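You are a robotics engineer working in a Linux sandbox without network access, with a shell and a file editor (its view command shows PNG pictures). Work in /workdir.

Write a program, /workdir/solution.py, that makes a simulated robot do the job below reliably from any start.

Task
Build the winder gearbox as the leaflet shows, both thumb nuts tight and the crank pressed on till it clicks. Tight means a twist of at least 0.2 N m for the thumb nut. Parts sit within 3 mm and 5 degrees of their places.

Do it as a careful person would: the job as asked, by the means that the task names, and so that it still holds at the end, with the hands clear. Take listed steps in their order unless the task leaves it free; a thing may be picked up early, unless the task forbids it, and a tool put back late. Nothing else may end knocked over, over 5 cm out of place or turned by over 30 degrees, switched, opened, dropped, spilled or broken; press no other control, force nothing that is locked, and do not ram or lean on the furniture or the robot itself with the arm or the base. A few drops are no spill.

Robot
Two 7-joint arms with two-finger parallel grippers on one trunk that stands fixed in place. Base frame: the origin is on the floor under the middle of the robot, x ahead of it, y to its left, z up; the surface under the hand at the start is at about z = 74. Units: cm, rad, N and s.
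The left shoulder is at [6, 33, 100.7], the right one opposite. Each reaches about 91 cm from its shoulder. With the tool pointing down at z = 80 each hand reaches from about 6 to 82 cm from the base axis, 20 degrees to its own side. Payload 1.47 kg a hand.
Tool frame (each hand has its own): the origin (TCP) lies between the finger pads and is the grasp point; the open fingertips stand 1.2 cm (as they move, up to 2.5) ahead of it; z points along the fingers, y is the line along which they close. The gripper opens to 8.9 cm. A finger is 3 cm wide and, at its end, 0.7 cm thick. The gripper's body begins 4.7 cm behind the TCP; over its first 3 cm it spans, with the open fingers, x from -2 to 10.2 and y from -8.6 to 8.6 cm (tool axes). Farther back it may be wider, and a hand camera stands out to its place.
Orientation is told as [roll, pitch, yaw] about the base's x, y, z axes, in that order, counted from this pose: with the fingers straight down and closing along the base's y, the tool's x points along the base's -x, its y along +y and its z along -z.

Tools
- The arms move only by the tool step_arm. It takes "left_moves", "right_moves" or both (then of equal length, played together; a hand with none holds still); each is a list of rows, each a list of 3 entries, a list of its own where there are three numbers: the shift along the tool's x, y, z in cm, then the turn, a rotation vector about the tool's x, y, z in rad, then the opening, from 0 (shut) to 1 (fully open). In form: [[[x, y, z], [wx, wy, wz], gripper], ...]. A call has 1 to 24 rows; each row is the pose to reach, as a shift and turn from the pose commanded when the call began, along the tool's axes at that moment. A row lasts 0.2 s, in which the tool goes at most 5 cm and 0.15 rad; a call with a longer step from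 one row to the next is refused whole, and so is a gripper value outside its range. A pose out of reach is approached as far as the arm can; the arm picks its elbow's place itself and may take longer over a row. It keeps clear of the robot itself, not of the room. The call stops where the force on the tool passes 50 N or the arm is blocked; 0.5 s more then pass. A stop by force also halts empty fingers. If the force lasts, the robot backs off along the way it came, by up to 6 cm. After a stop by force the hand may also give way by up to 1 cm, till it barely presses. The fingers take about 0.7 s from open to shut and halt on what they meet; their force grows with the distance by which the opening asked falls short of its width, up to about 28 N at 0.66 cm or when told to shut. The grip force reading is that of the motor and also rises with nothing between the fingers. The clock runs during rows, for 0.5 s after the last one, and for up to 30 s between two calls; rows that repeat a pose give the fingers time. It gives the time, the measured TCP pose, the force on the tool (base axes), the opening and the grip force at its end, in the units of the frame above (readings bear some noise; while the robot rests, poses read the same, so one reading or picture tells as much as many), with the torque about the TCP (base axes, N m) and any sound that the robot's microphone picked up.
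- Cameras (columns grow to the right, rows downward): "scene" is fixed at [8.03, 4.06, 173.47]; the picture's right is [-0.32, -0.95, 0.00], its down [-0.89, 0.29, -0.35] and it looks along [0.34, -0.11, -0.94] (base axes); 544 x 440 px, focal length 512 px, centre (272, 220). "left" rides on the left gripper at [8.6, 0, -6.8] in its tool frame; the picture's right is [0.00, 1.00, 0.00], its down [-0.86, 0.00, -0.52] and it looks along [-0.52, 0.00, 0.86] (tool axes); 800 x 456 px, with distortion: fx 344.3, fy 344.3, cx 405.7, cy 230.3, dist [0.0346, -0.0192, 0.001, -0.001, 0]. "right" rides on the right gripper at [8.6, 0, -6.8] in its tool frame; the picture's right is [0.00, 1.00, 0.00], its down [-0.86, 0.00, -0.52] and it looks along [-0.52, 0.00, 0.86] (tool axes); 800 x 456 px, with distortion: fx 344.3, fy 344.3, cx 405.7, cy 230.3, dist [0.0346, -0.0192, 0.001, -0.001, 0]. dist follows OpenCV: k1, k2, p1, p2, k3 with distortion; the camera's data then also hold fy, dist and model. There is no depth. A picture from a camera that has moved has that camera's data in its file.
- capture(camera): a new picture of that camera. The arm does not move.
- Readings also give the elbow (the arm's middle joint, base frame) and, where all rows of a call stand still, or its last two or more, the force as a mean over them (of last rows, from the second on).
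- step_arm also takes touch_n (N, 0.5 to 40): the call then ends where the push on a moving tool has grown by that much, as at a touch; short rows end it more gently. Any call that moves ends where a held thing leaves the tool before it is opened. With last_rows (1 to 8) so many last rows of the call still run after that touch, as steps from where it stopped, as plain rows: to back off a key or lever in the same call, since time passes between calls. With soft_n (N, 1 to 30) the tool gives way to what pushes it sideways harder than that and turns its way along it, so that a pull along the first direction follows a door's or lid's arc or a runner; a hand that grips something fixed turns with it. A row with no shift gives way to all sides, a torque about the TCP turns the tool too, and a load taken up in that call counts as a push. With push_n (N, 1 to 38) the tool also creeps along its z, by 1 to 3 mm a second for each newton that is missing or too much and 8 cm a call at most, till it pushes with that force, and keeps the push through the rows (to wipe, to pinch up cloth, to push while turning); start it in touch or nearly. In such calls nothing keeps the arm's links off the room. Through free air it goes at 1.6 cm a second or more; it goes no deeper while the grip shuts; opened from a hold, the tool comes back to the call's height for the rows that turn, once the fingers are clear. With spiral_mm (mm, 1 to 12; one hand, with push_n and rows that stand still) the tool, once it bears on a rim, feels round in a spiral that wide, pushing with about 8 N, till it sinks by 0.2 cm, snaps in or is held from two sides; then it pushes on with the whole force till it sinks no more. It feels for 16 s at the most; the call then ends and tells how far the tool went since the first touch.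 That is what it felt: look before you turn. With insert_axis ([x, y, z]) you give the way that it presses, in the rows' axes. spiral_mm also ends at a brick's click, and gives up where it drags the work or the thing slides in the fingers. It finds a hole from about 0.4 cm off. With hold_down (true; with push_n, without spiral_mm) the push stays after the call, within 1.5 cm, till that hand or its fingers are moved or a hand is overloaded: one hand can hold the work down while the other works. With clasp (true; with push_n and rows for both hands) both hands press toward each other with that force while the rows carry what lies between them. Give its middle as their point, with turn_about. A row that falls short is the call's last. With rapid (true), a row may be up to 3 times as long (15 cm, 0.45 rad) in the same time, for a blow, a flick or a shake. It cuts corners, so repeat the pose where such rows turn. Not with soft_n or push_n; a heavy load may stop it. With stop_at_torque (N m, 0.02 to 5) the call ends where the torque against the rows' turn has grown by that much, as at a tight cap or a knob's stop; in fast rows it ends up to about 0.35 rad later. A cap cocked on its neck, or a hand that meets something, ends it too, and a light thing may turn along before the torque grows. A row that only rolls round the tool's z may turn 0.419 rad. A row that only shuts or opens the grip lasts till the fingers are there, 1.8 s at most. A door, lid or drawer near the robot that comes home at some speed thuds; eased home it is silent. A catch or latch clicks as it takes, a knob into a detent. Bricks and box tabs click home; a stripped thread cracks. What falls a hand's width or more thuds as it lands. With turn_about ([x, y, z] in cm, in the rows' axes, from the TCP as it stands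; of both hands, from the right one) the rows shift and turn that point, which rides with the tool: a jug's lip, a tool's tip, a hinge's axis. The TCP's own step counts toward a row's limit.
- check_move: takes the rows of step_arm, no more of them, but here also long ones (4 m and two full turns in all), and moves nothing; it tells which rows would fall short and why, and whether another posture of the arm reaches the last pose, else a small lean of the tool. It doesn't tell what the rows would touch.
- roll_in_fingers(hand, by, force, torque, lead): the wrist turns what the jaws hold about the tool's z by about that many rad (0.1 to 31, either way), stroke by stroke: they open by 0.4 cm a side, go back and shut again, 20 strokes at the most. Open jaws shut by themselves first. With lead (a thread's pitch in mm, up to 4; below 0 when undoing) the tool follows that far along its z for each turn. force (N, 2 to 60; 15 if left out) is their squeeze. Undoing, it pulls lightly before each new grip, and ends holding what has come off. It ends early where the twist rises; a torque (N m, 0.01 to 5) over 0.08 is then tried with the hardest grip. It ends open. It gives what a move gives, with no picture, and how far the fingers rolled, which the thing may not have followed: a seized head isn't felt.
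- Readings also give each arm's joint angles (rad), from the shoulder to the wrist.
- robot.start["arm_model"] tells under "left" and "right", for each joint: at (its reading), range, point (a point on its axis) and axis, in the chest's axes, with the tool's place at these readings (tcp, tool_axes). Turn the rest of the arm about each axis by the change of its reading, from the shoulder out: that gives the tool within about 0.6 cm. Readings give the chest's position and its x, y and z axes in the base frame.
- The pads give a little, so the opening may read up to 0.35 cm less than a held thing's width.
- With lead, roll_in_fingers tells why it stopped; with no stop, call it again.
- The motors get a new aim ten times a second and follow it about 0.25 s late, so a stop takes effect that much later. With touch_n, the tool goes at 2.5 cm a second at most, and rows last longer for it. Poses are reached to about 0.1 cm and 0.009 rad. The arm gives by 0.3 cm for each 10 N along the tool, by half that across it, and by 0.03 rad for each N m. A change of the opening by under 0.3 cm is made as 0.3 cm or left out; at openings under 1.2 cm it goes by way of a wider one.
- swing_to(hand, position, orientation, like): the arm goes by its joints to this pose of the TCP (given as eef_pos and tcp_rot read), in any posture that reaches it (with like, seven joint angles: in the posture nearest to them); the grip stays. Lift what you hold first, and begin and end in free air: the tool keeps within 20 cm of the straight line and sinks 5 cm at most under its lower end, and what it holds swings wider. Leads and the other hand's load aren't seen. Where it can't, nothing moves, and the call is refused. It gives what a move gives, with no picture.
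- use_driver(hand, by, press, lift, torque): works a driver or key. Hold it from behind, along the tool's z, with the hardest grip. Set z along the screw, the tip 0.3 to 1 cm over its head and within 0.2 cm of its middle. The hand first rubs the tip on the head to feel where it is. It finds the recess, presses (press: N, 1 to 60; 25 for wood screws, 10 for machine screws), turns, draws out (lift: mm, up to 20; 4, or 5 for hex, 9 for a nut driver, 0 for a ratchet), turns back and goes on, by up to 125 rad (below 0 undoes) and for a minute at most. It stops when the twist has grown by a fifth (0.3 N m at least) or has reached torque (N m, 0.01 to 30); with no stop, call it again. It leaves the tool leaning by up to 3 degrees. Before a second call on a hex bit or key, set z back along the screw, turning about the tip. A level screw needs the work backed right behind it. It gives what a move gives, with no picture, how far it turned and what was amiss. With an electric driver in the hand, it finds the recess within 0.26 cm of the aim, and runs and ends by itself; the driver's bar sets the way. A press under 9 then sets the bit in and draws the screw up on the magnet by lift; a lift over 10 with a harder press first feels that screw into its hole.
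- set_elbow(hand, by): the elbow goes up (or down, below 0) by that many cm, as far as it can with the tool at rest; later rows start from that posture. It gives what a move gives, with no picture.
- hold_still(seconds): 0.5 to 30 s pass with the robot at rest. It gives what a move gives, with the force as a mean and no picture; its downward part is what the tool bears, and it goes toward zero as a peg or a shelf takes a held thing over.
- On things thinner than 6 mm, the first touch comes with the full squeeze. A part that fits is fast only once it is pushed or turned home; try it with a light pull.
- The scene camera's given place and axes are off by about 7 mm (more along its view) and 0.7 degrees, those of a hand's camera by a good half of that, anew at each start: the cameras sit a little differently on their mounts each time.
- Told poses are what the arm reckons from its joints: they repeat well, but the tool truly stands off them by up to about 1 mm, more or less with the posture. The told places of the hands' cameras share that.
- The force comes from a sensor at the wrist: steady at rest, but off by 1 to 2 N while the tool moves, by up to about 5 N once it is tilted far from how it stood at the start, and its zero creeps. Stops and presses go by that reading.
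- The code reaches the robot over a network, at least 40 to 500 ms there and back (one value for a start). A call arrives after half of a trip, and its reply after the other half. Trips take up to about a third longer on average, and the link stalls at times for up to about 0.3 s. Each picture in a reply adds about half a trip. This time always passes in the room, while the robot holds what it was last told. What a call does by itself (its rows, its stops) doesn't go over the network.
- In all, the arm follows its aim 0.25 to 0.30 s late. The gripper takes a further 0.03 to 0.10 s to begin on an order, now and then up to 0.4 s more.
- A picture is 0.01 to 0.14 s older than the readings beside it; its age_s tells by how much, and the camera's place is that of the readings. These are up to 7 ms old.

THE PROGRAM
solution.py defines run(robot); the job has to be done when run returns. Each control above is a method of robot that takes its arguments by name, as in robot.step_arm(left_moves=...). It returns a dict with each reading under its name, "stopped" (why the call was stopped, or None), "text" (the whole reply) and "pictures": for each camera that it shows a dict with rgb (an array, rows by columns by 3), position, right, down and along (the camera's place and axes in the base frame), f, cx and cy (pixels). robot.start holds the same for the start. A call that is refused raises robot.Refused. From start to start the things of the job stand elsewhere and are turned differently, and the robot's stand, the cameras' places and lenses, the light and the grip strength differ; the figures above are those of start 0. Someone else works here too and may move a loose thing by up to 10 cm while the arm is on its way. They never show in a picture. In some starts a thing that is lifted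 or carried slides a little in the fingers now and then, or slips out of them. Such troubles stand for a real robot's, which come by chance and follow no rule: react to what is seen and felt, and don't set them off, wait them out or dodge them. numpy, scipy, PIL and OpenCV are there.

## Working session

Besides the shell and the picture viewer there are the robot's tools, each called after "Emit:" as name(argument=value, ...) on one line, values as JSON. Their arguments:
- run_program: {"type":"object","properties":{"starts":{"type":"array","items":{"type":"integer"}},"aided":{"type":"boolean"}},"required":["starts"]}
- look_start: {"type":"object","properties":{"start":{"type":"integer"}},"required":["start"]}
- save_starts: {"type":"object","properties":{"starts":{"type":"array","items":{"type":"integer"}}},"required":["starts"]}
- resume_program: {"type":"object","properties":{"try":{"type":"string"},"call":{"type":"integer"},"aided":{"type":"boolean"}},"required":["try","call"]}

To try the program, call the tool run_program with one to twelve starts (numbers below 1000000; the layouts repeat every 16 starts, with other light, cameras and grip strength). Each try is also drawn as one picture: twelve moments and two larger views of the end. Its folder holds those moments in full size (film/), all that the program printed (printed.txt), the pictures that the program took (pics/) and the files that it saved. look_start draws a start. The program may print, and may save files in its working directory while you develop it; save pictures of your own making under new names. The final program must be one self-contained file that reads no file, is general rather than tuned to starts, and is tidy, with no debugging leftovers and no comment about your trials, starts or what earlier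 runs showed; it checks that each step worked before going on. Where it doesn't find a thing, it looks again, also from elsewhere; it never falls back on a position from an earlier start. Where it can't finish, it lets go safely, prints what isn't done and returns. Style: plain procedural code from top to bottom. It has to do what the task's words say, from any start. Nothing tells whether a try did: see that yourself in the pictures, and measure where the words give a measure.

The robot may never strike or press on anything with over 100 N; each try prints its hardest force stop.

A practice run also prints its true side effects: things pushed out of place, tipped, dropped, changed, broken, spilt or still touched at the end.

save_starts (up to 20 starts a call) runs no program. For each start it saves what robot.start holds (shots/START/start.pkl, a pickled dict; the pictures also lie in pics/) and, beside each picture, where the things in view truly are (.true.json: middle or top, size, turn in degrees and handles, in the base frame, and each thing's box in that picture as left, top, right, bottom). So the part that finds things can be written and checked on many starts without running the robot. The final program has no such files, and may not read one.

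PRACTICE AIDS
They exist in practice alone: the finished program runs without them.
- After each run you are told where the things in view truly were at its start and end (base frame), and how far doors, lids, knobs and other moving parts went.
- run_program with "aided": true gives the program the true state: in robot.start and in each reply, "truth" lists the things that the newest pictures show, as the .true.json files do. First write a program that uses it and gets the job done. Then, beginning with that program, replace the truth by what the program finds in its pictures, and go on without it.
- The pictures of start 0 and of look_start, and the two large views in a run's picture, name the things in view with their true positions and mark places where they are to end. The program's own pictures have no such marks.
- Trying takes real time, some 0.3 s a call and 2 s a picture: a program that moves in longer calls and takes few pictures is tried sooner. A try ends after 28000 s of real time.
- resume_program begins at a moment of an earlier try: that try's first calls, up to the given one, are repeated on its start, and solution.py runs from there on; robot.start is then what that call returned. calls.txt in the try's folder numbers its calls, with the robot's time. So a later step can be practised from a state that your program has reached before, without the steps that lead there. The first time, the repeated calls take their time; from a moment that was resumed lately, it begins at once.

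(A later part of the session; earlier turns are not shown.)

Emit:
run_program(starts=[32,33,34,35,36,37,38,39,40,41,42,43])

```text
start 32: the program ran to its end; ended at 1055 s after 522 calls; force stops 0; side effects: none; picture: runs/032_start32/film.png
truly, at the start (base frame, cm): crank gear middle [67.8, 23.0, 77.9], turned 9.0 degrees; double gear middle [48.2, 28.7, 77.0], turned 162.0 degrees; spool pinion middle [47.5, 18.3, 77.3], turned -5.0 degrees; ball bearing middle [32.3, -27.7, 74.4], turned 153.0 degrees; ball bearing middle [38.7, -14.9, 74.4], turned 76.0 degrees; ball bearing middle [32.0, -36.5, 74.4], turned 152.0 degrees; ball bearing middle [45.0, -31.0, 74.4], turned 55.0 degrees; ball bearing middle [52.0, -26.3, 74.4], turned -136.0 degrees; ball bearing middle [57.5, -9.4, 74.4], turned -51.0 degrees; bearing plate middle [37.5, 11.9, 74.4], turned -92.0 degrees; spacer tube middle [37.5, -6.1, 76.0], turned 173.0 degrees; spacer tube middle [57.5, 12.7, 76.0], turned 134.0 degrees; thumb nut middle [28.1, -6.1, 74.6], turned -164.0 degrees; thumb nut middle [47.9, -43.2, 74.6], turned -137.0 degrees; crank middle [32.7, 27.9, 74.9], turned -94.0 degrees; gear holder middle [47.3, 16.4, 74.7], turned -87.0 degrees
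truly, at the end (base frame, cm): crank gear middle [48.5, -3.3, 79.3], turned -156.0 degrees; double gear middle [48.5, -6.9, 78.3], turned 164.0 degrees; spool pinion middle [48.6, -10.5, 78.3], turned 33.0 degrees; ball bearing middle [48.6, -10.6, 80.8], turned -24.0 degrees; ball bearing middle [48.6, -6.9, 75.9], turned 135.0 degrees; ball bearing middle [48.6, -6.9, 80.8], turned -174.0 degrees; ball bearing middle [48.5, -3.3, 80.8], turned -73.0 degrees; ball bearing middle [48.5, -3.3, 75.9], turned -152.0 degrees; ball bearing middle [48.6, -10.5, 75.9], turned -45.0 degrees; bearing plate middle [48.5, -6.9, 80.4], turned -90.0 degrees; spacer tube middle [48.6, -15.1, 78.0], turned -52.0 degrees; spacer tube middle [48.5, 1.3, 78.0], turned -15.0 degrees; thumb nut middle [48.5, -15.1, 81.5], turned 66.0 degrees; thumb nut middle [48.5, 1.3, 81.5], turned -59.0 degrees; crank middle [48.6, -5.4, 84.3], turned -89.0 degrees; brown mailer right inner wall middle [39.5, 44.8, 74.1], turned to 0.0 degrees (shut 90.0, open 0.0)
truly, parts that move: brown mailer right inner wall turns from 90 (shut) to 0 (open) degrees: 0 at the start, 0 to 0 on the way, 0 at the end
The gearbox is built: both thumb nuts are tight and the crank has clicked.

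start 33: the program ran to its end; ended at 1004 s after 479 calls; force stops 0; side effects: none; picture: runs/032_start33/film.png
truly, at the start (base frame, cm): crank gear middle [65.0, 17.5, 77.9], turned -100.0 degrees; double gear middle [62.1, 9.5, 77.4], turned -85.0 degrees; spool pinion middle [74.2, 16.7, 77.0], turned -128.0 degrees; ball bearing middle [45.7, -17.9, 74.4], turned 39.0 degrees; ball bearing middle [70.8, -26.0, 74.4], turned -157.0 degrees; ball bearing middle [52.4, -37.7, 74.4], turned 42.0 degrees; ball bearing middle [48.5, -30.1, 74.4], turned 154.0 degrees; ball bearing middle [50.0, -23.6, 74.4], turned 113.0 degrees; ball bearing middle [44.3, -38.8, 74.4], turned 11.0 degrees; bearing plate middle [47.7, 10.0, 74.4], turned -91.0 degrees; spacer tube middle [37.2, -11.1, 76.0], turned 61.0 degrees; spacer tube middle [67.5, -2.8, 76.0], turned -121.0 degrees; thumb nut middle [38.3, -20.3, 74.6], turned -43.0 degrees; thumb nut middle [62.4, -47.0, 74.6], turned -131.0 degrees; crank middle [46.8, -6.4, 74.9], turned -98.0 degrees; gear holder middle [58.2, 16.9, 74.7], turned -85.0 degrees
truly, at the end (base frame, cm): crank gear middle [58.5, -8.3, 79.3], turned 101.0 degrees; double gear middle [58.5, -12.0, 78.3], turned -55.0 degrees; spool pinion middle [58.4, -15.6, 78.3], turned -103.0 degrees; ball bearing middle [58.4, -15.6, 75.9], turned 14.0 degrees; ball bearing middle [58.5, -8.3, 75.9], turned 21.0 degrees; ball bearing middle [58.5, -12.0, 80.8], turned 55.0 degrees; ball bearing middle [58.4, -15.6, 80.8], turned -45.0 degrees; ball bearing middle [58.5, -8.3, 80.8], turned -165.0 degrees; bearing plate middle [58.5, -12.0, 80.4], turned -90.0 degrees; spacer tube middle [58.5, -3.8, 78.0], turned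 -165.0 degrees; spacer tube middle [58.4, -20.1, 78.0], turned 25.0 degrees; thumb nut middle [58.4, -20.2, 81.5], turned -161.0 degrees; thumb nut middle [58.5, -3.8, 81.5], turned -50.0 degrees; crank middle [58.5, -6.2, 84.3], turned 90.0 degrees; brown mailer right inner wall middle [49.5, 39.9, 74.1], turned to 0.0 degrees (shut 90.0, open 0.0); red bracket middle [54.0, 31.2, 75.0], turned -98.0 degrees
truly, parts that move: brown mailer right front ear turns from 90 (shut) to 0 (open) degrees: -0 at the start, -0 to -0 on the way, -0 at the end; brown mailer right inner wall turns from 90 (shut) to 0 (open) degrees: 0 at the start, 0 to 0 on the way, 0 at the end
The gearbox is built: both thumb nuts are tight and the crank has clicked.

start 34: the program ran to its end; ended at 1175 s after 501 calls; force stops 0; side effects: none; picture: runs/032_start34/film.png
truly, at the start (base frame, cm): crank gear middle [67.2, -0.9, 77.9], turned 98.0 degrees; double gear middle [39.1, -11.7, 77.0], turned -70.0 degrees; spool pinion middle [77.5, 14.6, 77.0], turned 176.0 degrees; ball bearing middle [71.8, -43.0, 74.4], turned 95.0 degrees; ball bearing middle [59.4, -53.5, 74.4], turned -38.0 degrees; ball bearing middle [56.8, -43.2, 74.4], turned 177.0 degrees; ball bearing middle [47.9, -54.1, 74.4], turned 16.0 degrees; ball bearing middle [46.7, -42.1, 74.4], turned -46.0 degrees; ball bearing middle [66.7, -23.2, 74.4], turned -157.0 degrees; bearing plate middle [48.7, 3.4, 74.4], turned -90.0 degrees; spacer tube middle [67.8, -17.2, 76.0], turned -149.0 degrees; spacer tube middle [69.3, 14.0, 76.0], turned -86.0 degrees; thumb nut middle [38.2, -22.5, 74.6], turned 168.0 degrees; thumb nut middle [55.4, -35.6, 74.6], turned -93.0 degrees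; crank middle [40.8, -2.2, 74.9], turned 53.0 degrees; gear holder middle [59.3, 7.9, 74.7], turned -90.0 degrees
truly, at the end (base frame, cm): crank gear middle [58.4, -13.4, 79.3], turned -94.0 degrees; double gear middle [58.4, -16.9, 78.3], turned -112.0 degrees; spool pinion middle [58.5, -20.6, 78.3], turned -133.0 degrees; ball bearing middle [58.5, -20.6, 80.8], turned -83.0 degrees; ball bearing middle [58.5, -16.9, 80.8], turned -37.0 degrees; ball bearing middle [58.5, -13.4, 80.8], turned -3.0 degrees; ball bearing middle [58.4, -13.4, 75.9], turned 147.0 degrees; ball bearing middle [58.5, -20.6, 75.9], turned 135.0 degrees; bearing plate middle [58.5, -17.0, 80.4], turned -90.0 degrees; spacer tube middle [58.5, -25.2, 78.0], turned 16.0 degrees; spacer tube middle [58.4, -8.8, 78.0], turned 109.0 degrees; thumb nut middle [58.5, -25.2, 81.5], turned -20.0 degrees; thumb nut middle [58.4, -8.8, 81.5], turned 17.0 degrees; crank middle [58.5, -15.4, 84.3], turned -90.0 degrees; red bracket middle [54.0, 26.2, 75.0], turned -98.0 degrees; gearbox base middle [58.5, -17.0, 77.8], turned -90.0 degrees
truly, parts that move: brown mailer right inner wall turns from 90 (shut) to 0 (open) degrees: 0 at the start, 0 to 0 on the way, 0 at the end; brown mailer right outer wall turns from 90 (shut) to 0 (open) degrees: 0 at the start, 0 to 0 on the way, 0 at the end; brown mailer right wall top turns from 90 (shut) to 0 (open) degrees: 0 at the start, 0 to 0 on the way, 0 at the end; brown mailer right front ear turns from 90 (shut) to 0 (open) degrees: -0 at the start, -0 to -0 on the way, -0 at the end; brown mailer front wall turns from 90 (shut) to 0 (open) degrees: 0 at the start, 0 to 0 on the way, 0 at the end
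The gearbox is built: both thumb nuts are tight and the crank has clicked.

start 35: the program ran to its end; ended at 3035 s after 1515 calls; force stops 0; side effects: none; picture: runs/032_start35/film.png
truly, at the start (base frame, cm): crank gear middle [55.7, 22.0, 78.2], turned 23.0 degrees; double gear middle [47.2, -10.1, 77.0], turned -170.0 degrees; spool pinion middle [44.7, 23.0, 77.0], turned -168.0 degrees; ball bearing middle [50.3, -23.5, 74.4], turned -36.0 degrees; ball bearing middle [63.0, -21.3, 74.4], turned 175.0 degrees; ball bearing middle [55.4, -34.5, 74.4], turned 64.0 degrees; ball bearing middle [43.7, -22.4, 74.4], turned -2.0 degrees; ball bearing middle [73.8, -34.3, 74.4], turned -84.0 degrees; ball bearing middle [60.8, -32.7, 74.4], turned 64.0 degrees; bearing plate middle [44.4, 9.3, 74.4], turned -78.0 degrees; spacer tube middle [72.7, 20.9, 76.0], turned -50.0 degrees; spacer tube middle [59.3, 34.1, 76.0], turned 82.0 degrees; thumb nut middle [71.6, -5.7, 74.6], turned 51.0 degrees; thumb nut middle [45.8, -33.3, 74.6], turned -127.0 degrees; crank middle [45.9, 30.7, 74.9], turned -91.0 degrees; gear holder middle [60.2, 15.8, 74.7], turned -88.0 degrees
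truly, at the end (base frame, cm): crank gear middle [58.5, -3.3, 79.2], turned -141.0 degrees; double gear middle [58.5, -6.9, 78.4], turned 163.0 degrees; spool pinion middle [58.5, -10.6, 78.3], turned 33.0 degrees; ball bearing middle [58.5, -10.5, 75.9], turned 171.0 degrees; ball bearing middle [58.5, -6.9, 80.8], turned 74.0 degrees; ball bearing middle [58.5, -3.3, 75.9], turned -123.0 degrees; ball bearing middle [58.5, -3.3, 80.8], turned 105.0 degrees; ball bearing middle [58.5, -10.6, 80.8], turned -106.0 degrees; bearing plate middle [58.5, -6.9, 80.4], turned -90.0 degrees; spacer tube middle [58.5, -15.1, 78.0], turned 25.0 degrees; spacer tube middle [58.5, 1.3, 78.0], turned -98.0 degrees; thumb nut middle [58.5, -15.1, 81.5], turned 118.0 degrees; thumb nut middle [58.5, 1.3, 81.5], turned 149.0 degrees; crank middle [58.7, -8.0, 83.2], turned -86.0 degrees; brown mailer right front ear middle [40.6, 51.8, 74.1], turned to -0.0 degrees (shut 90.0, open 0.0); brown mailer right inner wall middle [49.5, 44.9, 74.1], turned to 0.0 degrees (shut 90.0, open 0.0)
truly, parts that move: brown mailer right front ear turns from 90 (shut) to 0 (open) degrees: -0 at the start, -0 to -0 on the way, -0 at the end; brown mailer right inner wall turns from 90 (shut) to 0 (open) degrees: 0 at the start, 0 to 0 on the way, 0 at the end; brown mailer right wall top turns from 90 (shut) to 0 (open) degrees: 0 at the start, 0 to 0 on the way, 0 at the end
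Not fitted: crank.

start 36: the program ran to its end; ended at 1062 s after 502 calls; force stops 0; side effects: none; picture: runs/032_start36/film.png
truly, at the start (base frame, cm): crank gear middle [62.0, 14.7, 76.1], turned 140.0 degrees; double gear middle [73.6, 12.2, 77.0], turned -76.0 degrees; spool pinion middle [66.9, 7.3, 77.0], turned 89.0 degrees; ball bearing middle [65.5, -13.0, 74.4], turned 169.0 degrees; ball bearing middle [34.4, -27.8, 74.4], turned -41.0 degrees; ball bearing middle [36.6, -12.7, 74.4], turned 129.0 degrees; ball bearing middle [58.6, -41.0, 74.4], turned 175.0 degrees; ball bearing middle [61.9, -33.0, 74.4], turned -70.0 degrees; ball bearing middle [41.4, -31.7, 74.4], turned -123.0 degrees; bearing plate middle [36.5, 6.7, 74.4], turned -100.0 degrees; spacer tube middle [45.2, -12.1, 76.0], turned 37.0 degrees; spacer tube middle [61.6, -22.0, 76.0], turned -55.0 degrees; thumb nut middle [38.6, -49.8, 74.6], turned -175.0 degrees; thumb nut middle [49.8, -37.0, 74.6], turned 139.0 degrees; crank middle [68.5, -1.7, 74.9], turned -79.0 degrees; brown mailer middle [44.5, 54.0, 74.1], turned -90.0 degrees
truly, at the end (base frame, cm): crank gear middle [53.4, -13.4, 79.3], turned -67.0 degrees; double gear middle [53.3, -17.0, 78.3], turned -112.0 degrees; spool pinion middle [53.4, -20.7, 78.3], turned 168.0 degrees; ball bearing middle [53.4, -20.7, 75.9], turned 125.0 degrees; ball bearing middle [53.3, -17.0, 80.8], turned -26.0 degrees; ball bearing middle [53.4, -13.3, 80.8], turned 14.0 degrees; ball bearing middle [53.4, -13.5, 75.9], turned -76.0 degrees; ball bearing middle [53.3, -20.7, 80.8], turned 25.0 degrees; bearing plate middle [53.4, -17.0, 80.4], turned -91.0 degrees; spacer tube middle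 [53.4, -8.8, 78.0], turned -159.0 degrees; spacer tube middle [53.3, -25.2, 78.0], turned 64.0 degrees; thumb nut middle [53.4, -8.9, 81.5], turned -172.0 degrees; thumb nut middle [53.3, -25.3, 81.5], turned -55.0 degrees; crank middle [53.4, -11.3, 84.3], turned 90.0 degrees; gearbox base middle [53.4, -17.1, 77.8], turned -91.0 degrees
truly, parts that move: brown mailer right front ear turns from 90 (shut) to 0 (open) degrees: -0 at the start, -0 to -0 on the way, -0 at the end; brown mailer right outer wall turns from 90 (shut) to 0 (open) degrees: 0 at the start, 0 to 0 on the way, 0 at the end
The gearbox is built: both thumb nuts are tight and the crank has clicked.

start 37: the program ran to its end; ended at 929 s after 416 calls; force stops 0; side effects: none; picture: runs/032_start37/film.png
truly, at the start (base frame, cm): crank gear middle [34.6, 20.6, 77.9], turned -79.0 degrees; double gear middle [58.7, 6.6, 76.8], turned -150.0 degrees; spool pinion middle [35.9, 12.4, 77.0], turned 145.0 degrees; ball bearing middle [62.1, -25.2, 74.4], turned 37.0 degrees; ball bearing middle [51.8, -37.5, 74.4], turned 50.0 degrees; ball bearing middle [49.7, -24.2, 74.4], turned 71.0 degrees; ball bearing middle [41.3, -24.4, 74.4], turned 99.0 degrees; ball bearing middle [37.0, -16.6, 74.4], turned -90.0 degrees; ball bearing middle [44.8, -33.3, 74.4], turned -71.0 degrees; bearing plate middle [32.3, -4.2, 74.4], turned -119.0 degrees; spacer tube middle [55.0, 35.9, 76.0], turned -6.0 degrees; spacer tube middle [56.8, 31.6, 76.0], turned 164.0 degrees; thumb nut middle [62.2, -18.1, 74.6], turned -109.0 degrees; thumb nut middle [41.2, -39.6, 74.6], turned -153.0 degrees; crank middle [49.3, 11.5, 75.2], turned 17.0 degrees; gearbox base middle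 [48.5, -7.0, 77.8], turned -90.0 degrees
truly, at the end (base frame, cm): crank gear middle [48.4, -3.5, 79.3], turned 131.0 degrees; double gear middle [48.4, -7.1, 78.3], turned -144.0 degrees; spool pinion middle [48.4, -10.7, 78.3], turned -164.0 degrees; ball bearing middle [48.4, -10.8, 80.8], turned -160.0 degrees; ball bearing middle [48.4, -7.1, 80.8], turned 67.0 degrees; ball bearing middle [48.4, -7.1, 75.9], turned 49.0 degrees; ball bearing middle [48.4, -3.4, 75.9], turned -166.0 degrees; ball bearing middle [48.4, -10.7, 75.9], turned -30.0 degrees; ball bearing middle [48.4, -3.5, 80.8], turned -138.0 degrees; bearing plate middle [48.4, -7.1, 80.4], turned -90.0 degrees; spacer tube middle [48.4, 1.1, 78.0], turned 174.0 degrees; spacer tube middle [48.4, -15.3, 78.0], turned -16.0 degrees; thumb nut middle [48.4, -15.3, 81.5], turned 43.0 degrees; thumb nut middle [48.4, 1.1, 81.5], turned -30.0 degrees; crank middle [48.4, -5.6, 84.3], turned -90.0 degrees; brown mailer right inner wall middle [39.5, 44.8, 74.1], turned to 0.0 degrees (shut 90.0, open 0.0)
truly, parts that move: brown mailer right inner wall turns from 90 (shut) to 0 (open) degrees: 0 at the start, 0 to 0 on the way, 0 at the end
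The gearbox is built: both thumb nuts are tight and the crank has clicked.

start 38: the program ran to its end; ended at 831 s after 436 calls; force stops 0; side effects: none; picture: runs/032_start38/film.png
truly, at the start (base frame, cm): crank gear middle [66.5, 11.5, 78.2], turned -142.0 degrees; double gear middle [54.3, 21.6, 77.0], turned -13.0 degrees; spool pinion middle [88.9, 18.0, 77.0], turned -157.0 degrees; ball bearing middle [64.9, -34.5, 74.4], turned -46.0 degrees; ball bearing middle [58.1, -36.4, 74.4], turned 11.0 degrees; ball bearing middle [76.7, -39.7, 74.4], turned -104.0 degrees; ball bearing middle [58.1, 2.2, 74.4], turned -178.0 degrees; ball bearing middle [79.8, -5.3, 74.4], turned 157.0 degrees; ball bearing middle [79.8, -24.0, 74.4], turned 28.0 degrees; bearing plate middle [51.8, -13.1, 74.4], turned 125.0 degrees; spacer tube middle [52.3, 1.4, 76.0], turned -48.0 degrees; spacer tube middle [66.7, 30.9, 76.0], turned -179.0 degrees; thumb nut middle [61.8, -26.7, 74.6], turned -167.0 degrees; thumb nut middle [79.4, -15.9, 74.6], turned -9.0 degrees; crank middle [54.8, 12.1, 74.9], turned 147.0 degrees; gear holder middle [70.0, 16.3, 74.7], turned -98.0 degrees
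truly, at the end (base frame, cm): crank gear middle [68.6, -3.4, 79.2], turned 145.0 degrees; double gear middle [68.5, -7.0, 78.3], turned -84.0 degrees; spool pinion middle [68.6, -10.7, 78.4], turned -69.0 degrees; ball bearing middle [68.5, -3.4, 75.9], turned -155.0 degrees; ball bearing middle [68.5, -3.4, 80.8], turned 45.0 degrees; ball bearing middle [68.6, -10.6, 75.9], turned 134.0 degrees; ball bearing middle [68.5, -10.7, 80.8], turned -138.0 degrees; ball bearing middle [68.5, -7.0, 80.8], turned -32.0 degrees; bearing plate middle [68.5, -7.0, 80.4], turned 90.0 degrees; spacer tube middle [68.5, -15.2, 78.0], turned 102.0 degrees; spacer tube middle [68.5, 1.2, 78.0], turned 2.0 degrees; thumb nut middle [68.5, -15.2, 81.5], turned 2.0 degrees; thumb nut middle [79.4, -15.9, 74.6], turned -9.0 degrees; crank middle [54.8, 12.1, 74.9], turned 147.0 degrees; brown mailer right inner wall middle [59.5, 44.8, 74.1], turned to 0.0 degrees (shut 90.0, open 0.0); red bracket middle [64.0, 36.2, 75.0], turned -98.0 degrees
truly, parts that move: brown mailer right front ear turns from 90 (shut) to 0 (open) degrees: -0 at the start, -0 to -0 on the way, -0 at the end; brown mailer right inner wall turns from 90 (shut) to 0 (open) degrees: 0 at the start, 0 to 0 on the way, 0 at the end
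Not fitted: thumb nut, crank.

start 39: the program ran to its end; ended at 1656 s after 738 calls; force stops 0; side effects: none; picture: runs/032_start39/film.png
truly, at the start (base frame, cm): crank gear middle [76.3, 16.9, 78.2], turned 136.0 degrees; double gear middle [53.7, -8.3, 77.0], turned -172.0 degrees; spool pinion middle [78.8, -5.6, 77.0], turned 74.0 degrees; ball bearing middle [63.9, -29.2, 74.4], turned 156.0 degrees; ball bearing middle [89.2, -37.8, 74.4], turned -65.0 degrees; ball bearing middle [60.4, -3.9, 74.4], turned -88.0 degrees; ball bearing middle [70.6, -28.9, 74.4], turned -172.0 degrees; ball bearing middle [65.7, -46.1, 74.4], turned -73.0 degrees; ball bearing middle [79.4, -11.4, 74.4], turned 44.0 degrees; bearing plate middle [56.4, 18.3, 74.4], turned -129.0 degrees; spacer tube middle [57.0, -27.8, 76.0], turned 21.0 degrees; spacer tube middle [68.8, 13.1, 76.3], turned 155.0 degrees; thumb nut middle [72.1, -47.2, 74.6], turned 169.0 degrees; thumb nut middle [72.1, -34.1, 74.6], turned 95.0 degrees; crank middle [53.4, 4.2, 74.9], turned 63.0 degrees; red bracket middle [64.0, 31.2, 75.0], turned -98.0 degrees
truly, at the end (base frame, cm): crank gear middle [68.6, -8.4, 79.3], turned 27.0 degrees; double gear middle [68.5, -12.1, 78.4], turned -180.0 degrees; spool pinion middle [68.6, -15.7, 78.3], turned -55.0 degrees; ball bearing middle [68.6, -8.5, 75.9], turned -16.0 degrees; ball bearing middle [68.6, -8.4, 80.8], turned 135.0 degrees; ball bearing middle [68.5, -15.7, 75.9], turned -167.0 degrees; ball bearing middle [68.5, -15.7, 80.8], turned -45.0 degrees; ball bearing middle [68.5, -12.1, 80.8], turned 76.0 degrees; bearing plate middle [68.6, -12.1, 80.4], turned -90.0 degrees; spacer tube middle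 [68.6, -20.3, 78.0], turned -159.0 degrees; spacer tube middle [68.6, -3.9, 78.0], turned 94.0 degrees; thumb nut middle [68.5, -3.9, 81.5], turned -112.0 degrees; thumb nut middle [68.5, -20.3, 81.5], turned -98.0 degrees; crank middle [50.0, -3.7, 75.9], turned -68.0 degrees; brown mailer right inner wall middle [59.5, 39.8, 74.1], turned to 0.0 degrees (shut 90.0, open 0.0); brown mailer right wall top middle [59.5, 43.0, 74.1], turned to 0.0 degrees (shut 90.0, open 0.0)
truly, parts that move: brown mailer right front ear turns from 90 (shut) to 0 (open) degrees: -0 at the start, -0 to -0 on the way, -0 at the end; brown mailer right inner wall turns from 90 (shut) to 0 (open) degrees: 0 at the start, 0 to 0 on the way, 0 at the end; brown mailer right wall top turns from 90 (shut) to 0 (open) degrees: 0 at the start, 0 to 0 on the way, 0 at the end; brown mailer right outer wall turns from 90 (shut) to 0 (open) degrees: 0 at the start, 0 to 0 on the way, 0 at the end; brown mailer front wall turns from 90 (shut) to 0 (open) degrees: 0 at the start, 0 to 0 on the way, 0 at the end
Not fitted: crank.

start 40: the program ran to its end; ended at 896 s after 397 calls; force stops 0; side effects: none; picture: runs/032_start40/film.png
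truly, at the start (base frame, cm): crank gear middle [54.8, 21.2, 78.3], turned -86.0 degrees; double gear middle [55.4, 8.7, 77.3], turned -28.0 degrees; spool pinion middle [67.4, 3.9, 77.0], turned 162.0 degrees; ball bearing middle [49.9, -7.1, 74.4], turned 20.0 degrees; ball bearing middle [62.1, -22.3, 74.4], turned -162.0 degrees; ball bearing middle [60.6, -39.6, 74.4], turned -33.0 degrees; ball bearing middle [67.6, -11.8, 74.4], turned 144.0 degrees; ball bearing middle [44.1, -13.1, 74.4], turned 52.0 degrees; ball bearing middle [54.7, -22.8, 74.4], turned -39.0 degrees; bearing plate middle [42.5, 3.0, 74.4], turned 90.0 degrees; spacer tube middle [70.5, 26.1, 76.0], turned -91.0 degrees; spacer tube middle [46.7, 18.7, 76.0], turned -55.0 degrees; thumb nut middle [37.9, -19.0, 74.6], turned -150.0 degrees; thumb nut middle [61.0, -28.6, 74.6], turned 12.0 degrees; crank middle [66.7, 31.3, 74.9], turned 0.0 degrees; gear holder middle [59.2, 17.9, 74.7], turned -90.0 degrees
truly, at the end (base frame, cm): crank gear middle [58.5, -3.3, 79.3], turned 103.0 degrees; double gear middle [58.6, -7.0, 78.3], turned 3.0 degrees; spool pinion middle [58.5, -10.6, 78.4], turned -160.0 degrees; ball bearing middle [58.5, -10.6, 75.9], turned -45.0 degrees; ball bearing middle [58.6, -3.2, 75.9], turned 15.0 degrees; ball bearing middle [58.5, -3.4, 80.8], turned 168.0 degrees; ball bearing middle [58.5, -10.6, 80.8], turned -163.0 degrees; ball bearing middle [58.6, -7.0, 80.8], turned -43.0 degrees; bearing plate middle [58.5, -7.0, 80.4], turned 90.0 degrees; spacer tube middle [58.6, 1.3, 78.0], turned 89.0 degrees; spacer tube middle [58.5, -15.2, 78.0], turned 65.0 degrees; thumb nut middle [58.5, 1.2, 81.5], turned -173.0 degrees; thumb nut middle [58.5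, -15.2, 81.5], turned -177.0 degrees; crank middle [58.5, -5.5, 84.3], turned -91.0 degrees; brown mailer right inner wall middle [49.5, 44.9, 74.1], turned to 0.0 degrees (shut 90.0, open 0.0); red bracket middle [54.0, 36.2, 75.0], turned -98.0 degrees
truly, parts that move: brown mailer right front ear turns from 90 (shut) to 0 (open) degrees: -0 at the start, -0 to -0 on the way, -0 at the end; brown mailer right inner wall turns from 90 (shut) to 0 (open) degrees: 0 at the start, 0 to 0 on the way, 0 at the end
The gearbox is built: both thumb nuts are tight and the crank has clicked.

start 41: the program ran to its end; ended at 1306 s after 528 calls; force stops 0; side effects: none; picture: runs/032_start41/film.png
truly, at the start (base frame, cm): crank gear middle [60.9, 33.6, 77.9], turned -70.0 degrees; double gear middle [43.1, -6.0, 77.0], turned -126.0 degrees; spool pinion middle [62.9, 8.9, 77.0], turned -93.0 degrees; ball bearing middle [47.1, -27.9, 74.4], turned 175.0 degrees; ball bearing middle [44.4, -13.3, 74.4], turned -5.0 degrees; ball bearing middle [53.1, -26.9, 74.4], turned -59.0 degrees; ball bearing middle [64.7, -11.8, 74.4], turned -14.0 degrees; ball bearing middle [60.6, -22.7, 74.4], turned -141.0 degrees; ball bearing middle [36.7, -26.0, 74.4], turned 154.0 degrees; bearing plate middle [42.6, 10.5, 74.4], turned 96.0 degrees; spacer tube middle [34.1, 5.3, 76.0], turned -82.0 degrees; spacer tube middle [62.3, -7.4, 76.0], turned -43.0 degrees; thumb nut middle [34.0, -12.3, 74.6], turned -73.0 degrees; thumb nut middle [70.6, -43.7, 74.6], turned 137.0 degrees; crank middle [42.7, 29.0, 74.9], turned -88.0 degrees; gearbox base middle [53.5, -7.0, 77.8], turned -90.0 degrees
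truly, at the end (base frame, cm): crank gear middle [53.6, -3.5, 79.3], turned 113.0 degrees; double gear middle [53.6, -7.0, 78.3], turned -165.0 degrees; spool pinion middle [53.6, -10.6, 78.3], turned -62.0 degrees; ball bearing middle [53.6, -7.0, 80.8], turned 172.0 degrees; ball bearing middle [53.6, -10.6, 75.9], turned -39.0 degrees; ball bearing middle [53.6, -10.7, 80.8], turned 104.0 degrees; ball bearing middle [53.5, -3.4, 75.9], turned 44.0 degrees; ball bearing middle [53.6, -3.4, 80.8], turned -15.0 degrees; bearing plate middle [53.6, -7.0, 80.4], turned 90.0 degrees; spacer tube middle [53.6, 1.2, 78.0], turned 140.0 degrees; spacer tube middle [53.6, -15.2, 78.0], turned 108.0 degrees; thumb nut middle [53.6, -15.2, 81.5], turned -23.0 degrees; thumb nut middle [53.6, 1.2, 81.5], turned -156.0 degrees; crank middle [54.3, -5.4, 84.4], turned -70.0 degrees; red bracket middle [49.0, 36.2, 75.0], turned -98.0 degrees; gear holder middle [54.3, 17.9, 74.7], turned -90.0 degrees
truly, parts that move: brown mailer right front ear turns from 90 (shut) to 0 (open) degrees: -0 at the start, -0 to -0 on the way, -0 at the end; brown mailer right inner wall turns from 90 (shut) to 0 (open) degrees: 0 at the start, 0 to 0 on the way, 0 at the end
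Not fitted: crank.

start 42: the program ran to its end; ended at 1210 s after 510 calls; force stops 0; side effects: none; picture: runs/032_start42/film.png
truly, at the start (base frame, cm): crank gear middle [38.9, -10.6, 77.9], turned 113.0 degrees; double gear middle [72.7, 20.0, 77.0], turned 35.0 degrees; spool pinion middle [64.7, 32.6, 77.0], turned -71.0 degrees; ball bearing middle [74.8, -34.0, 74.4], turned 9.0 degrees; ball bearing middle [38.7, -33.2, 74.4], turned 154.0 degrees; ball bearing middle [68.0, -34.1, 74.4], turned -160.0 degrees; ball bearing middle [61.7, 2.7, 74.4], turned 162.0 degrees; ball bearing middle [58.8, -39.2, 74.4], turned -123.0 degrees; ball bearing middle [57.7, -26.3, 74.4], turned 141.0 degrees; bearing plate middle [38.8, 24.1, 74.4], turned -46.0 degrees; spacer tube middle [66.4, 20.8, 76.0], turned 49.0 degrees; spacer tube middle [34.3, 0.3, 76.0], turned 153.0 degrees; thumb nut middle [63.1, -9.8, 74.6], turned 150.0 degrees; thumb nut middle [47.1, -22.9, 74.6], turned 64.0 degrees; crank middle [53.7, 22.6, 75.2], turned -108.0 degrees; gearbox base middle [53.5, -7.0, 77.8], turned -90.0 degrees
truly, at the end (base frame, cm): crank gear middle [53.4, -3.3, 79.3], turned -7.0 degrees; double gear middle [53.5, -7.0, 78.3], turned 46.0 degrees; spool pinion middle [53.4, -10.6, 78.4], turned -70.0 degrees; ball bearing middle [53.4, -3.3, 80.8], turned 45.0 degrees; ball bearing middle [53.4, -3.4, 75.9], turned 163.0 degrees; ball bearing middle [53.4, -10.7, 80.8], turned 16.0 degrees; ball bearing middle [53.3, -10.6, 75.9], turned 15.0 degrees; ball bearing middle [53.4, -7.0, 80.8], turned -92.0 degrees; bearing plate middle [53.4, -7.0, 80.4], turned -90.0 degrees; spacer tube middle [53.4, 1.2, 78.0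], turned -116.0 degrees; spacer tube middle [53.4, -15.2, 78.0], turned 17.0 degrees; thumb nut middle [53.4, -15.2, 81.5], turned 5.0 degrees; thumb nut middle [53.4, 1.2, 81.5], turned -54.0 degrees; crank middle [53.4, -1.2, 84.3], turned 90.0 degrees; brown mailer right inner wall middle [44.5, 44.8, 74.1], turned to 0.0 degrees (shut 90.0, open 0.0); brown mailer right wall top middle [44.5, 48.0, 74.1], turned to 0.0 degrees (shut 90.0, open 0.0)
truly, parts that move: brown mailer right front ear turns from 90 (shut) to 0 (open) degrees: -0 at the start, -0 to -0 on the way, -0 at the end; brown mailer right inner wall turns from 90 (shut) to 0 (open) degrees: 0 at the start, 0 to 0 on the way, 0 at the end; brown mailer right wall top turns from 90 (shut) to 0 (open) degrees: 0 at the start, 0 to 0 on the way, 0 at the end
The gearbox is built: both thumb nuts are tight and the crank has clicked.

start 43: the program ran to its end; ended at 1321 s after 637 calls; force stops 0; side effects: none; picture: runs/032_start43/film.png
truly, at the start (base frame, cm): crank gear middle [86.3, 21.2, 77.9], turned -180.0 degrees; double gear middle [57.5, 20.2, 77.3], turned 135.0 degrees; spool pinion middle [70.5, 20.3, 75.1], turned 111.0 degrees; ball bearing middle [64.3, -31.4, 74.4], turned 95.0 degrees; ball bearing middle [42.8, -14.1, 74.4], turned -52.0 degrees; ball bearing middle [71.6, -15.1, 74.4], turned -161.0 degrees; ball bearing middle [47.4, -26.4, 74.4], turned -86.0 degrees; ball bearing middle [66.5, -41.9, 74.4], turned -177.0 degrees; ball bearing middle [69.7, -28.2, 74.4], turned -107.0 degrees; bearing plate middle [49.5, -3.3, 74.4], turned 86.0 degrees; spacer tube middle [72.7, 25.4, 76.0], turned -54.0 degrees; spacer tube middle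 [71.2, 5.0, 76.0], turned -115.0 degrees; thumb nut middle [66.2, -22.2, 74.6], turned -72.0 degrees; thumb nut middle [54.1, -30.0, 74.6], turned 22.0 degrees; crank middle [48.6, 30.0, 74.9], turned 132.0 degrees; gear holder middle [60.4, 18.7, 74.7], turned -103.0 degrees
truly, at the end (base frame, cm): crank gear middle [63.5, -3.4, 79.3], turned -58.0 degrees; double gear middle [63.5, -7.1, 78.3], turned 147.0 degrees; spool pinion middle [63.5, -10.7, 78.3], turned 156.0 degrees; ball bearing middle [63.5, -10.7, 80.8], turned -76.0 degrees; ball bearing middle [63.5, -10.7, 75.9], turned 126.0 degrees; ball bearing middle [63.5, -7.1, 80.8], turned -75.0 degrees; ball bearing middle [63.5, -3.4, 80.8], turned 45.0 degrees; ball bearing middle [63.5, -3.3, 75.9], turned 76.0 degrees; bearing plate middle [63.5, -7.0, 80.4], turned 90.0 degrees; spacer tube middle [63.5, 1.2, 78.0], turned 142.0 degrees; spacer tube middle [63.5, -15.2, 78.0], turned -40.0 degrees; thumb nut middle [63.5, -15.2, 81.5], turned 97.0 degrees; thumb nut middle [63.5, 1.2, 81.5], turned -94.0 degrees; crank middle [63.6, -5.5, 84.3], turned -87.0 degrees; brown mailer right inner wall middle [54.5, 44.8, 74.1], turned to 0.0 degrees (shut 90.0, open 0.0); brown mailer right wall top middle [54.5, 48.0, 74.1], turned to 0.0 degrees (shut 90.0, open 0.0)
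truly, parts that move: brown mailer right front ear turns from 90 (shut) to 0 (open) degrees: -0 at the start, -0 to -0 on the way, -0 at the end; brown mailer right inner wall turns from 90 (shut) to 0 (open) degrees: 0 at the start, 0 to 0 on the way, 0 at the end; brown mailer right wall top turns from 90 (shut) to 0 (open) degrees: 0 at the start, 0 to 0 on the way, 0 at the end
The gearbox is built: both thumb nuts are tight and the crank has clicked.
```

```bash
cd /workdir; for s in 32 33 34 35 36 37 38 39 40 41 42 43; do echo "== $s"; grep -E "^>>|CPU|CHECKPOINT 1[234]" runs/032_start$s/log.txt | uniq -c | cut -c1-130; done
```

```text
== 32
      1 CHECKPOINT 12 call 318
      1 CHECKPOINT 13 call 346
      5 >> Trouble: the base had to be looked for.
      1 CHECKPOINT 14 call 476
      1 >> The gearbox is built: both thumb nuts are tight and the crank has clicked.
      1 CPU 77.725587399
== 33
      1 >> Trouble: the plate is not where it was.
      1 CHECKPOINT 12 call 327
      1 CHECKPOINT 13 call 356
      1 CHECKPOINT 14 call 385
      1 >> Trouble: the crank is 0.2 cm off its height.
      2 >> Trouble: the fingers met something at the crank.
      1 >> The gearbox is built: both thumb nuts are tight and the crank has clicked.
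      1 CPU 70.734324704
== 34
      1 CHECKPOINT 12 call 351
      1 >> Trouble: the thumb nut has slipped out of the fingers.
      1 >> Trouble: swing_to was refused: it found no way there; nothing moved.
      1 CHECKPOINT 13 call 403
      1 CHECKPOINT 14 call 451
      1 >> The gearbox is built: both thumb nuts are tight and the crank has clicked.
      1 CPU 74.407098917
== 35
      1 CHECKPOINT 12 call 318
      2 >> Trouble: the thumb nut has slipped out of the fingers.
      1 CHECKPOINT 13 call 396
      1 CHECKPOINT 14 call 442
      1 >> Trouble: the crank is 0.2 cm off its height.
      3 >> Trouble: the crank is not where it was.
      7 >> Trouble: no crank is to be had.
      1 >> Trouble: the crank is not where it was.
      1 >> Not fitted: crank.
      1 CPU 277.450013078
== 36
      1 >> Trouble: the bearing is not where it was.
      1 CHECKPOINT 12 call 357
      1 CHECKPOINT 13 call 385
      1 CHECKPOINT 14 call 415
      1 >> Trouble: the crank is 0.2 cm off its height.
      1 >> Trouble: the fingers met something at the crank.
      1 >> The gearbox is built: both thumb nuts are tight and the crank has clicked.
      1 CPU 71.563982827
== 37
      1 CHECKPOINT 12 call 314
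      1 CHECKPOINT 13 call 342
      1 CHECKPOINT 14 call 371
      1 >> The gearbox is built: both thumb nuts are tight and the crank has clicked.
      1 CPU 62.839947294
== 38
      1 CHECKPOINT 12 call 407
      1 CHECKPOINT 13 call 435
     12 >> Trouble: no hand reaches the place of the thumb nut.
      1 >> Not fitted: thumb nut, crank.
      1 CPU 85.788322769
== 39
      1 >> Trouble: the crank gear is not where it was.
      1 CHECKPOINT 12 call 430
      1 CHECKPOINT 13 call 458
      1 CHECKPOINT 14 call 503
      2 >> Trouble: the right camera does not find the crank in the other hand.
      1 >> Trouble: the right hand has no clear way.
      1 >> Trouble: the crank is 0.2 cm off its height.
      3 >> Trouble: the crank does not sit in the fingers as it should.
      1 >> Trouble: the crank is 0.2 cm off its height.
      1 >> Trouble: the crank is not where it was.
      2 >> Trouble: the fingers met something at the crank.
      1 >> Trouble: the crank does not go in.
      1 >> Not fitted: crank.
      1 CPU 130.096458361
== 40
      1 CHECKPOINT 12 call 295
      1 CHECKPOINT 13 call 323
      1 CHECKPOINT 14 call 352
      1 >> The gearbox is built: both thumb nuts are tight and the crank has clicked.
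      1 CPU 68.323062246
== 41
      1 CHECKPOINT 12 call 301
      1 CHECKPOINT 13 call 329
      1 CHECKPOINT 14 call 377
      1 >> Trouble: the crank has slipped out of the fingers.
      2 >> Trouble: the fingers met something at the crank.
      3 >> Trouble: the crank does not sit in the fingers as it should.
      1 >> Trouble: the fingers met something at the crank.
      3 >> Trouble: the crank does not sit in the fingers as it should.
      1 >> Trouble: the crank is 0.2 cm off its height.
      1 >> Trouble: the crank is not where it was.
      1 >> Not fitted: crank.
      1 CPU 72.652434169
== 42
      1 >> Trouble: the bearing is not where it was.
      1 CHECKPOINT 12 call 339
      1 CHECKPOINT 13 call 367
      1 CHECKPOINT 14 call 395
      1 >> Trouble: the fingers met something at the crank.
      1 >> Trouble: the crank is 0.2 cm off its height.
      1 >> Trouble: the fingers met something at the crank.
      1 >> The gearbox is built: both thumb nuts are tight and the crank has clicked.
      1 CPU 63.187384807
== 43
      1 CHECKPOINT 12 call 360
      1 CHECKPOINT 13 call 388
      1 CHECKPOINT 14 call 416
      1 >> Trouble: the right hand has no clear way.
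      1 >> Trouble: the crank is 0.2 cm off its height.
      3 >> Trouble: the crank does not sit in the fingers as it should.
      1 >> Trouble: the fingers met something at the crank.
      3 >> Trouble: the crank does not sit in the fingers as it should.
      2 >> Trouble: the crank has slipped out of the fingers.
      1 >> The gearbox is built: both thumb nuts are tight and the crank has clicked.
      1 >> Trouble: the right hand was stopped on its way.
      1 CPU 90.500710372
```

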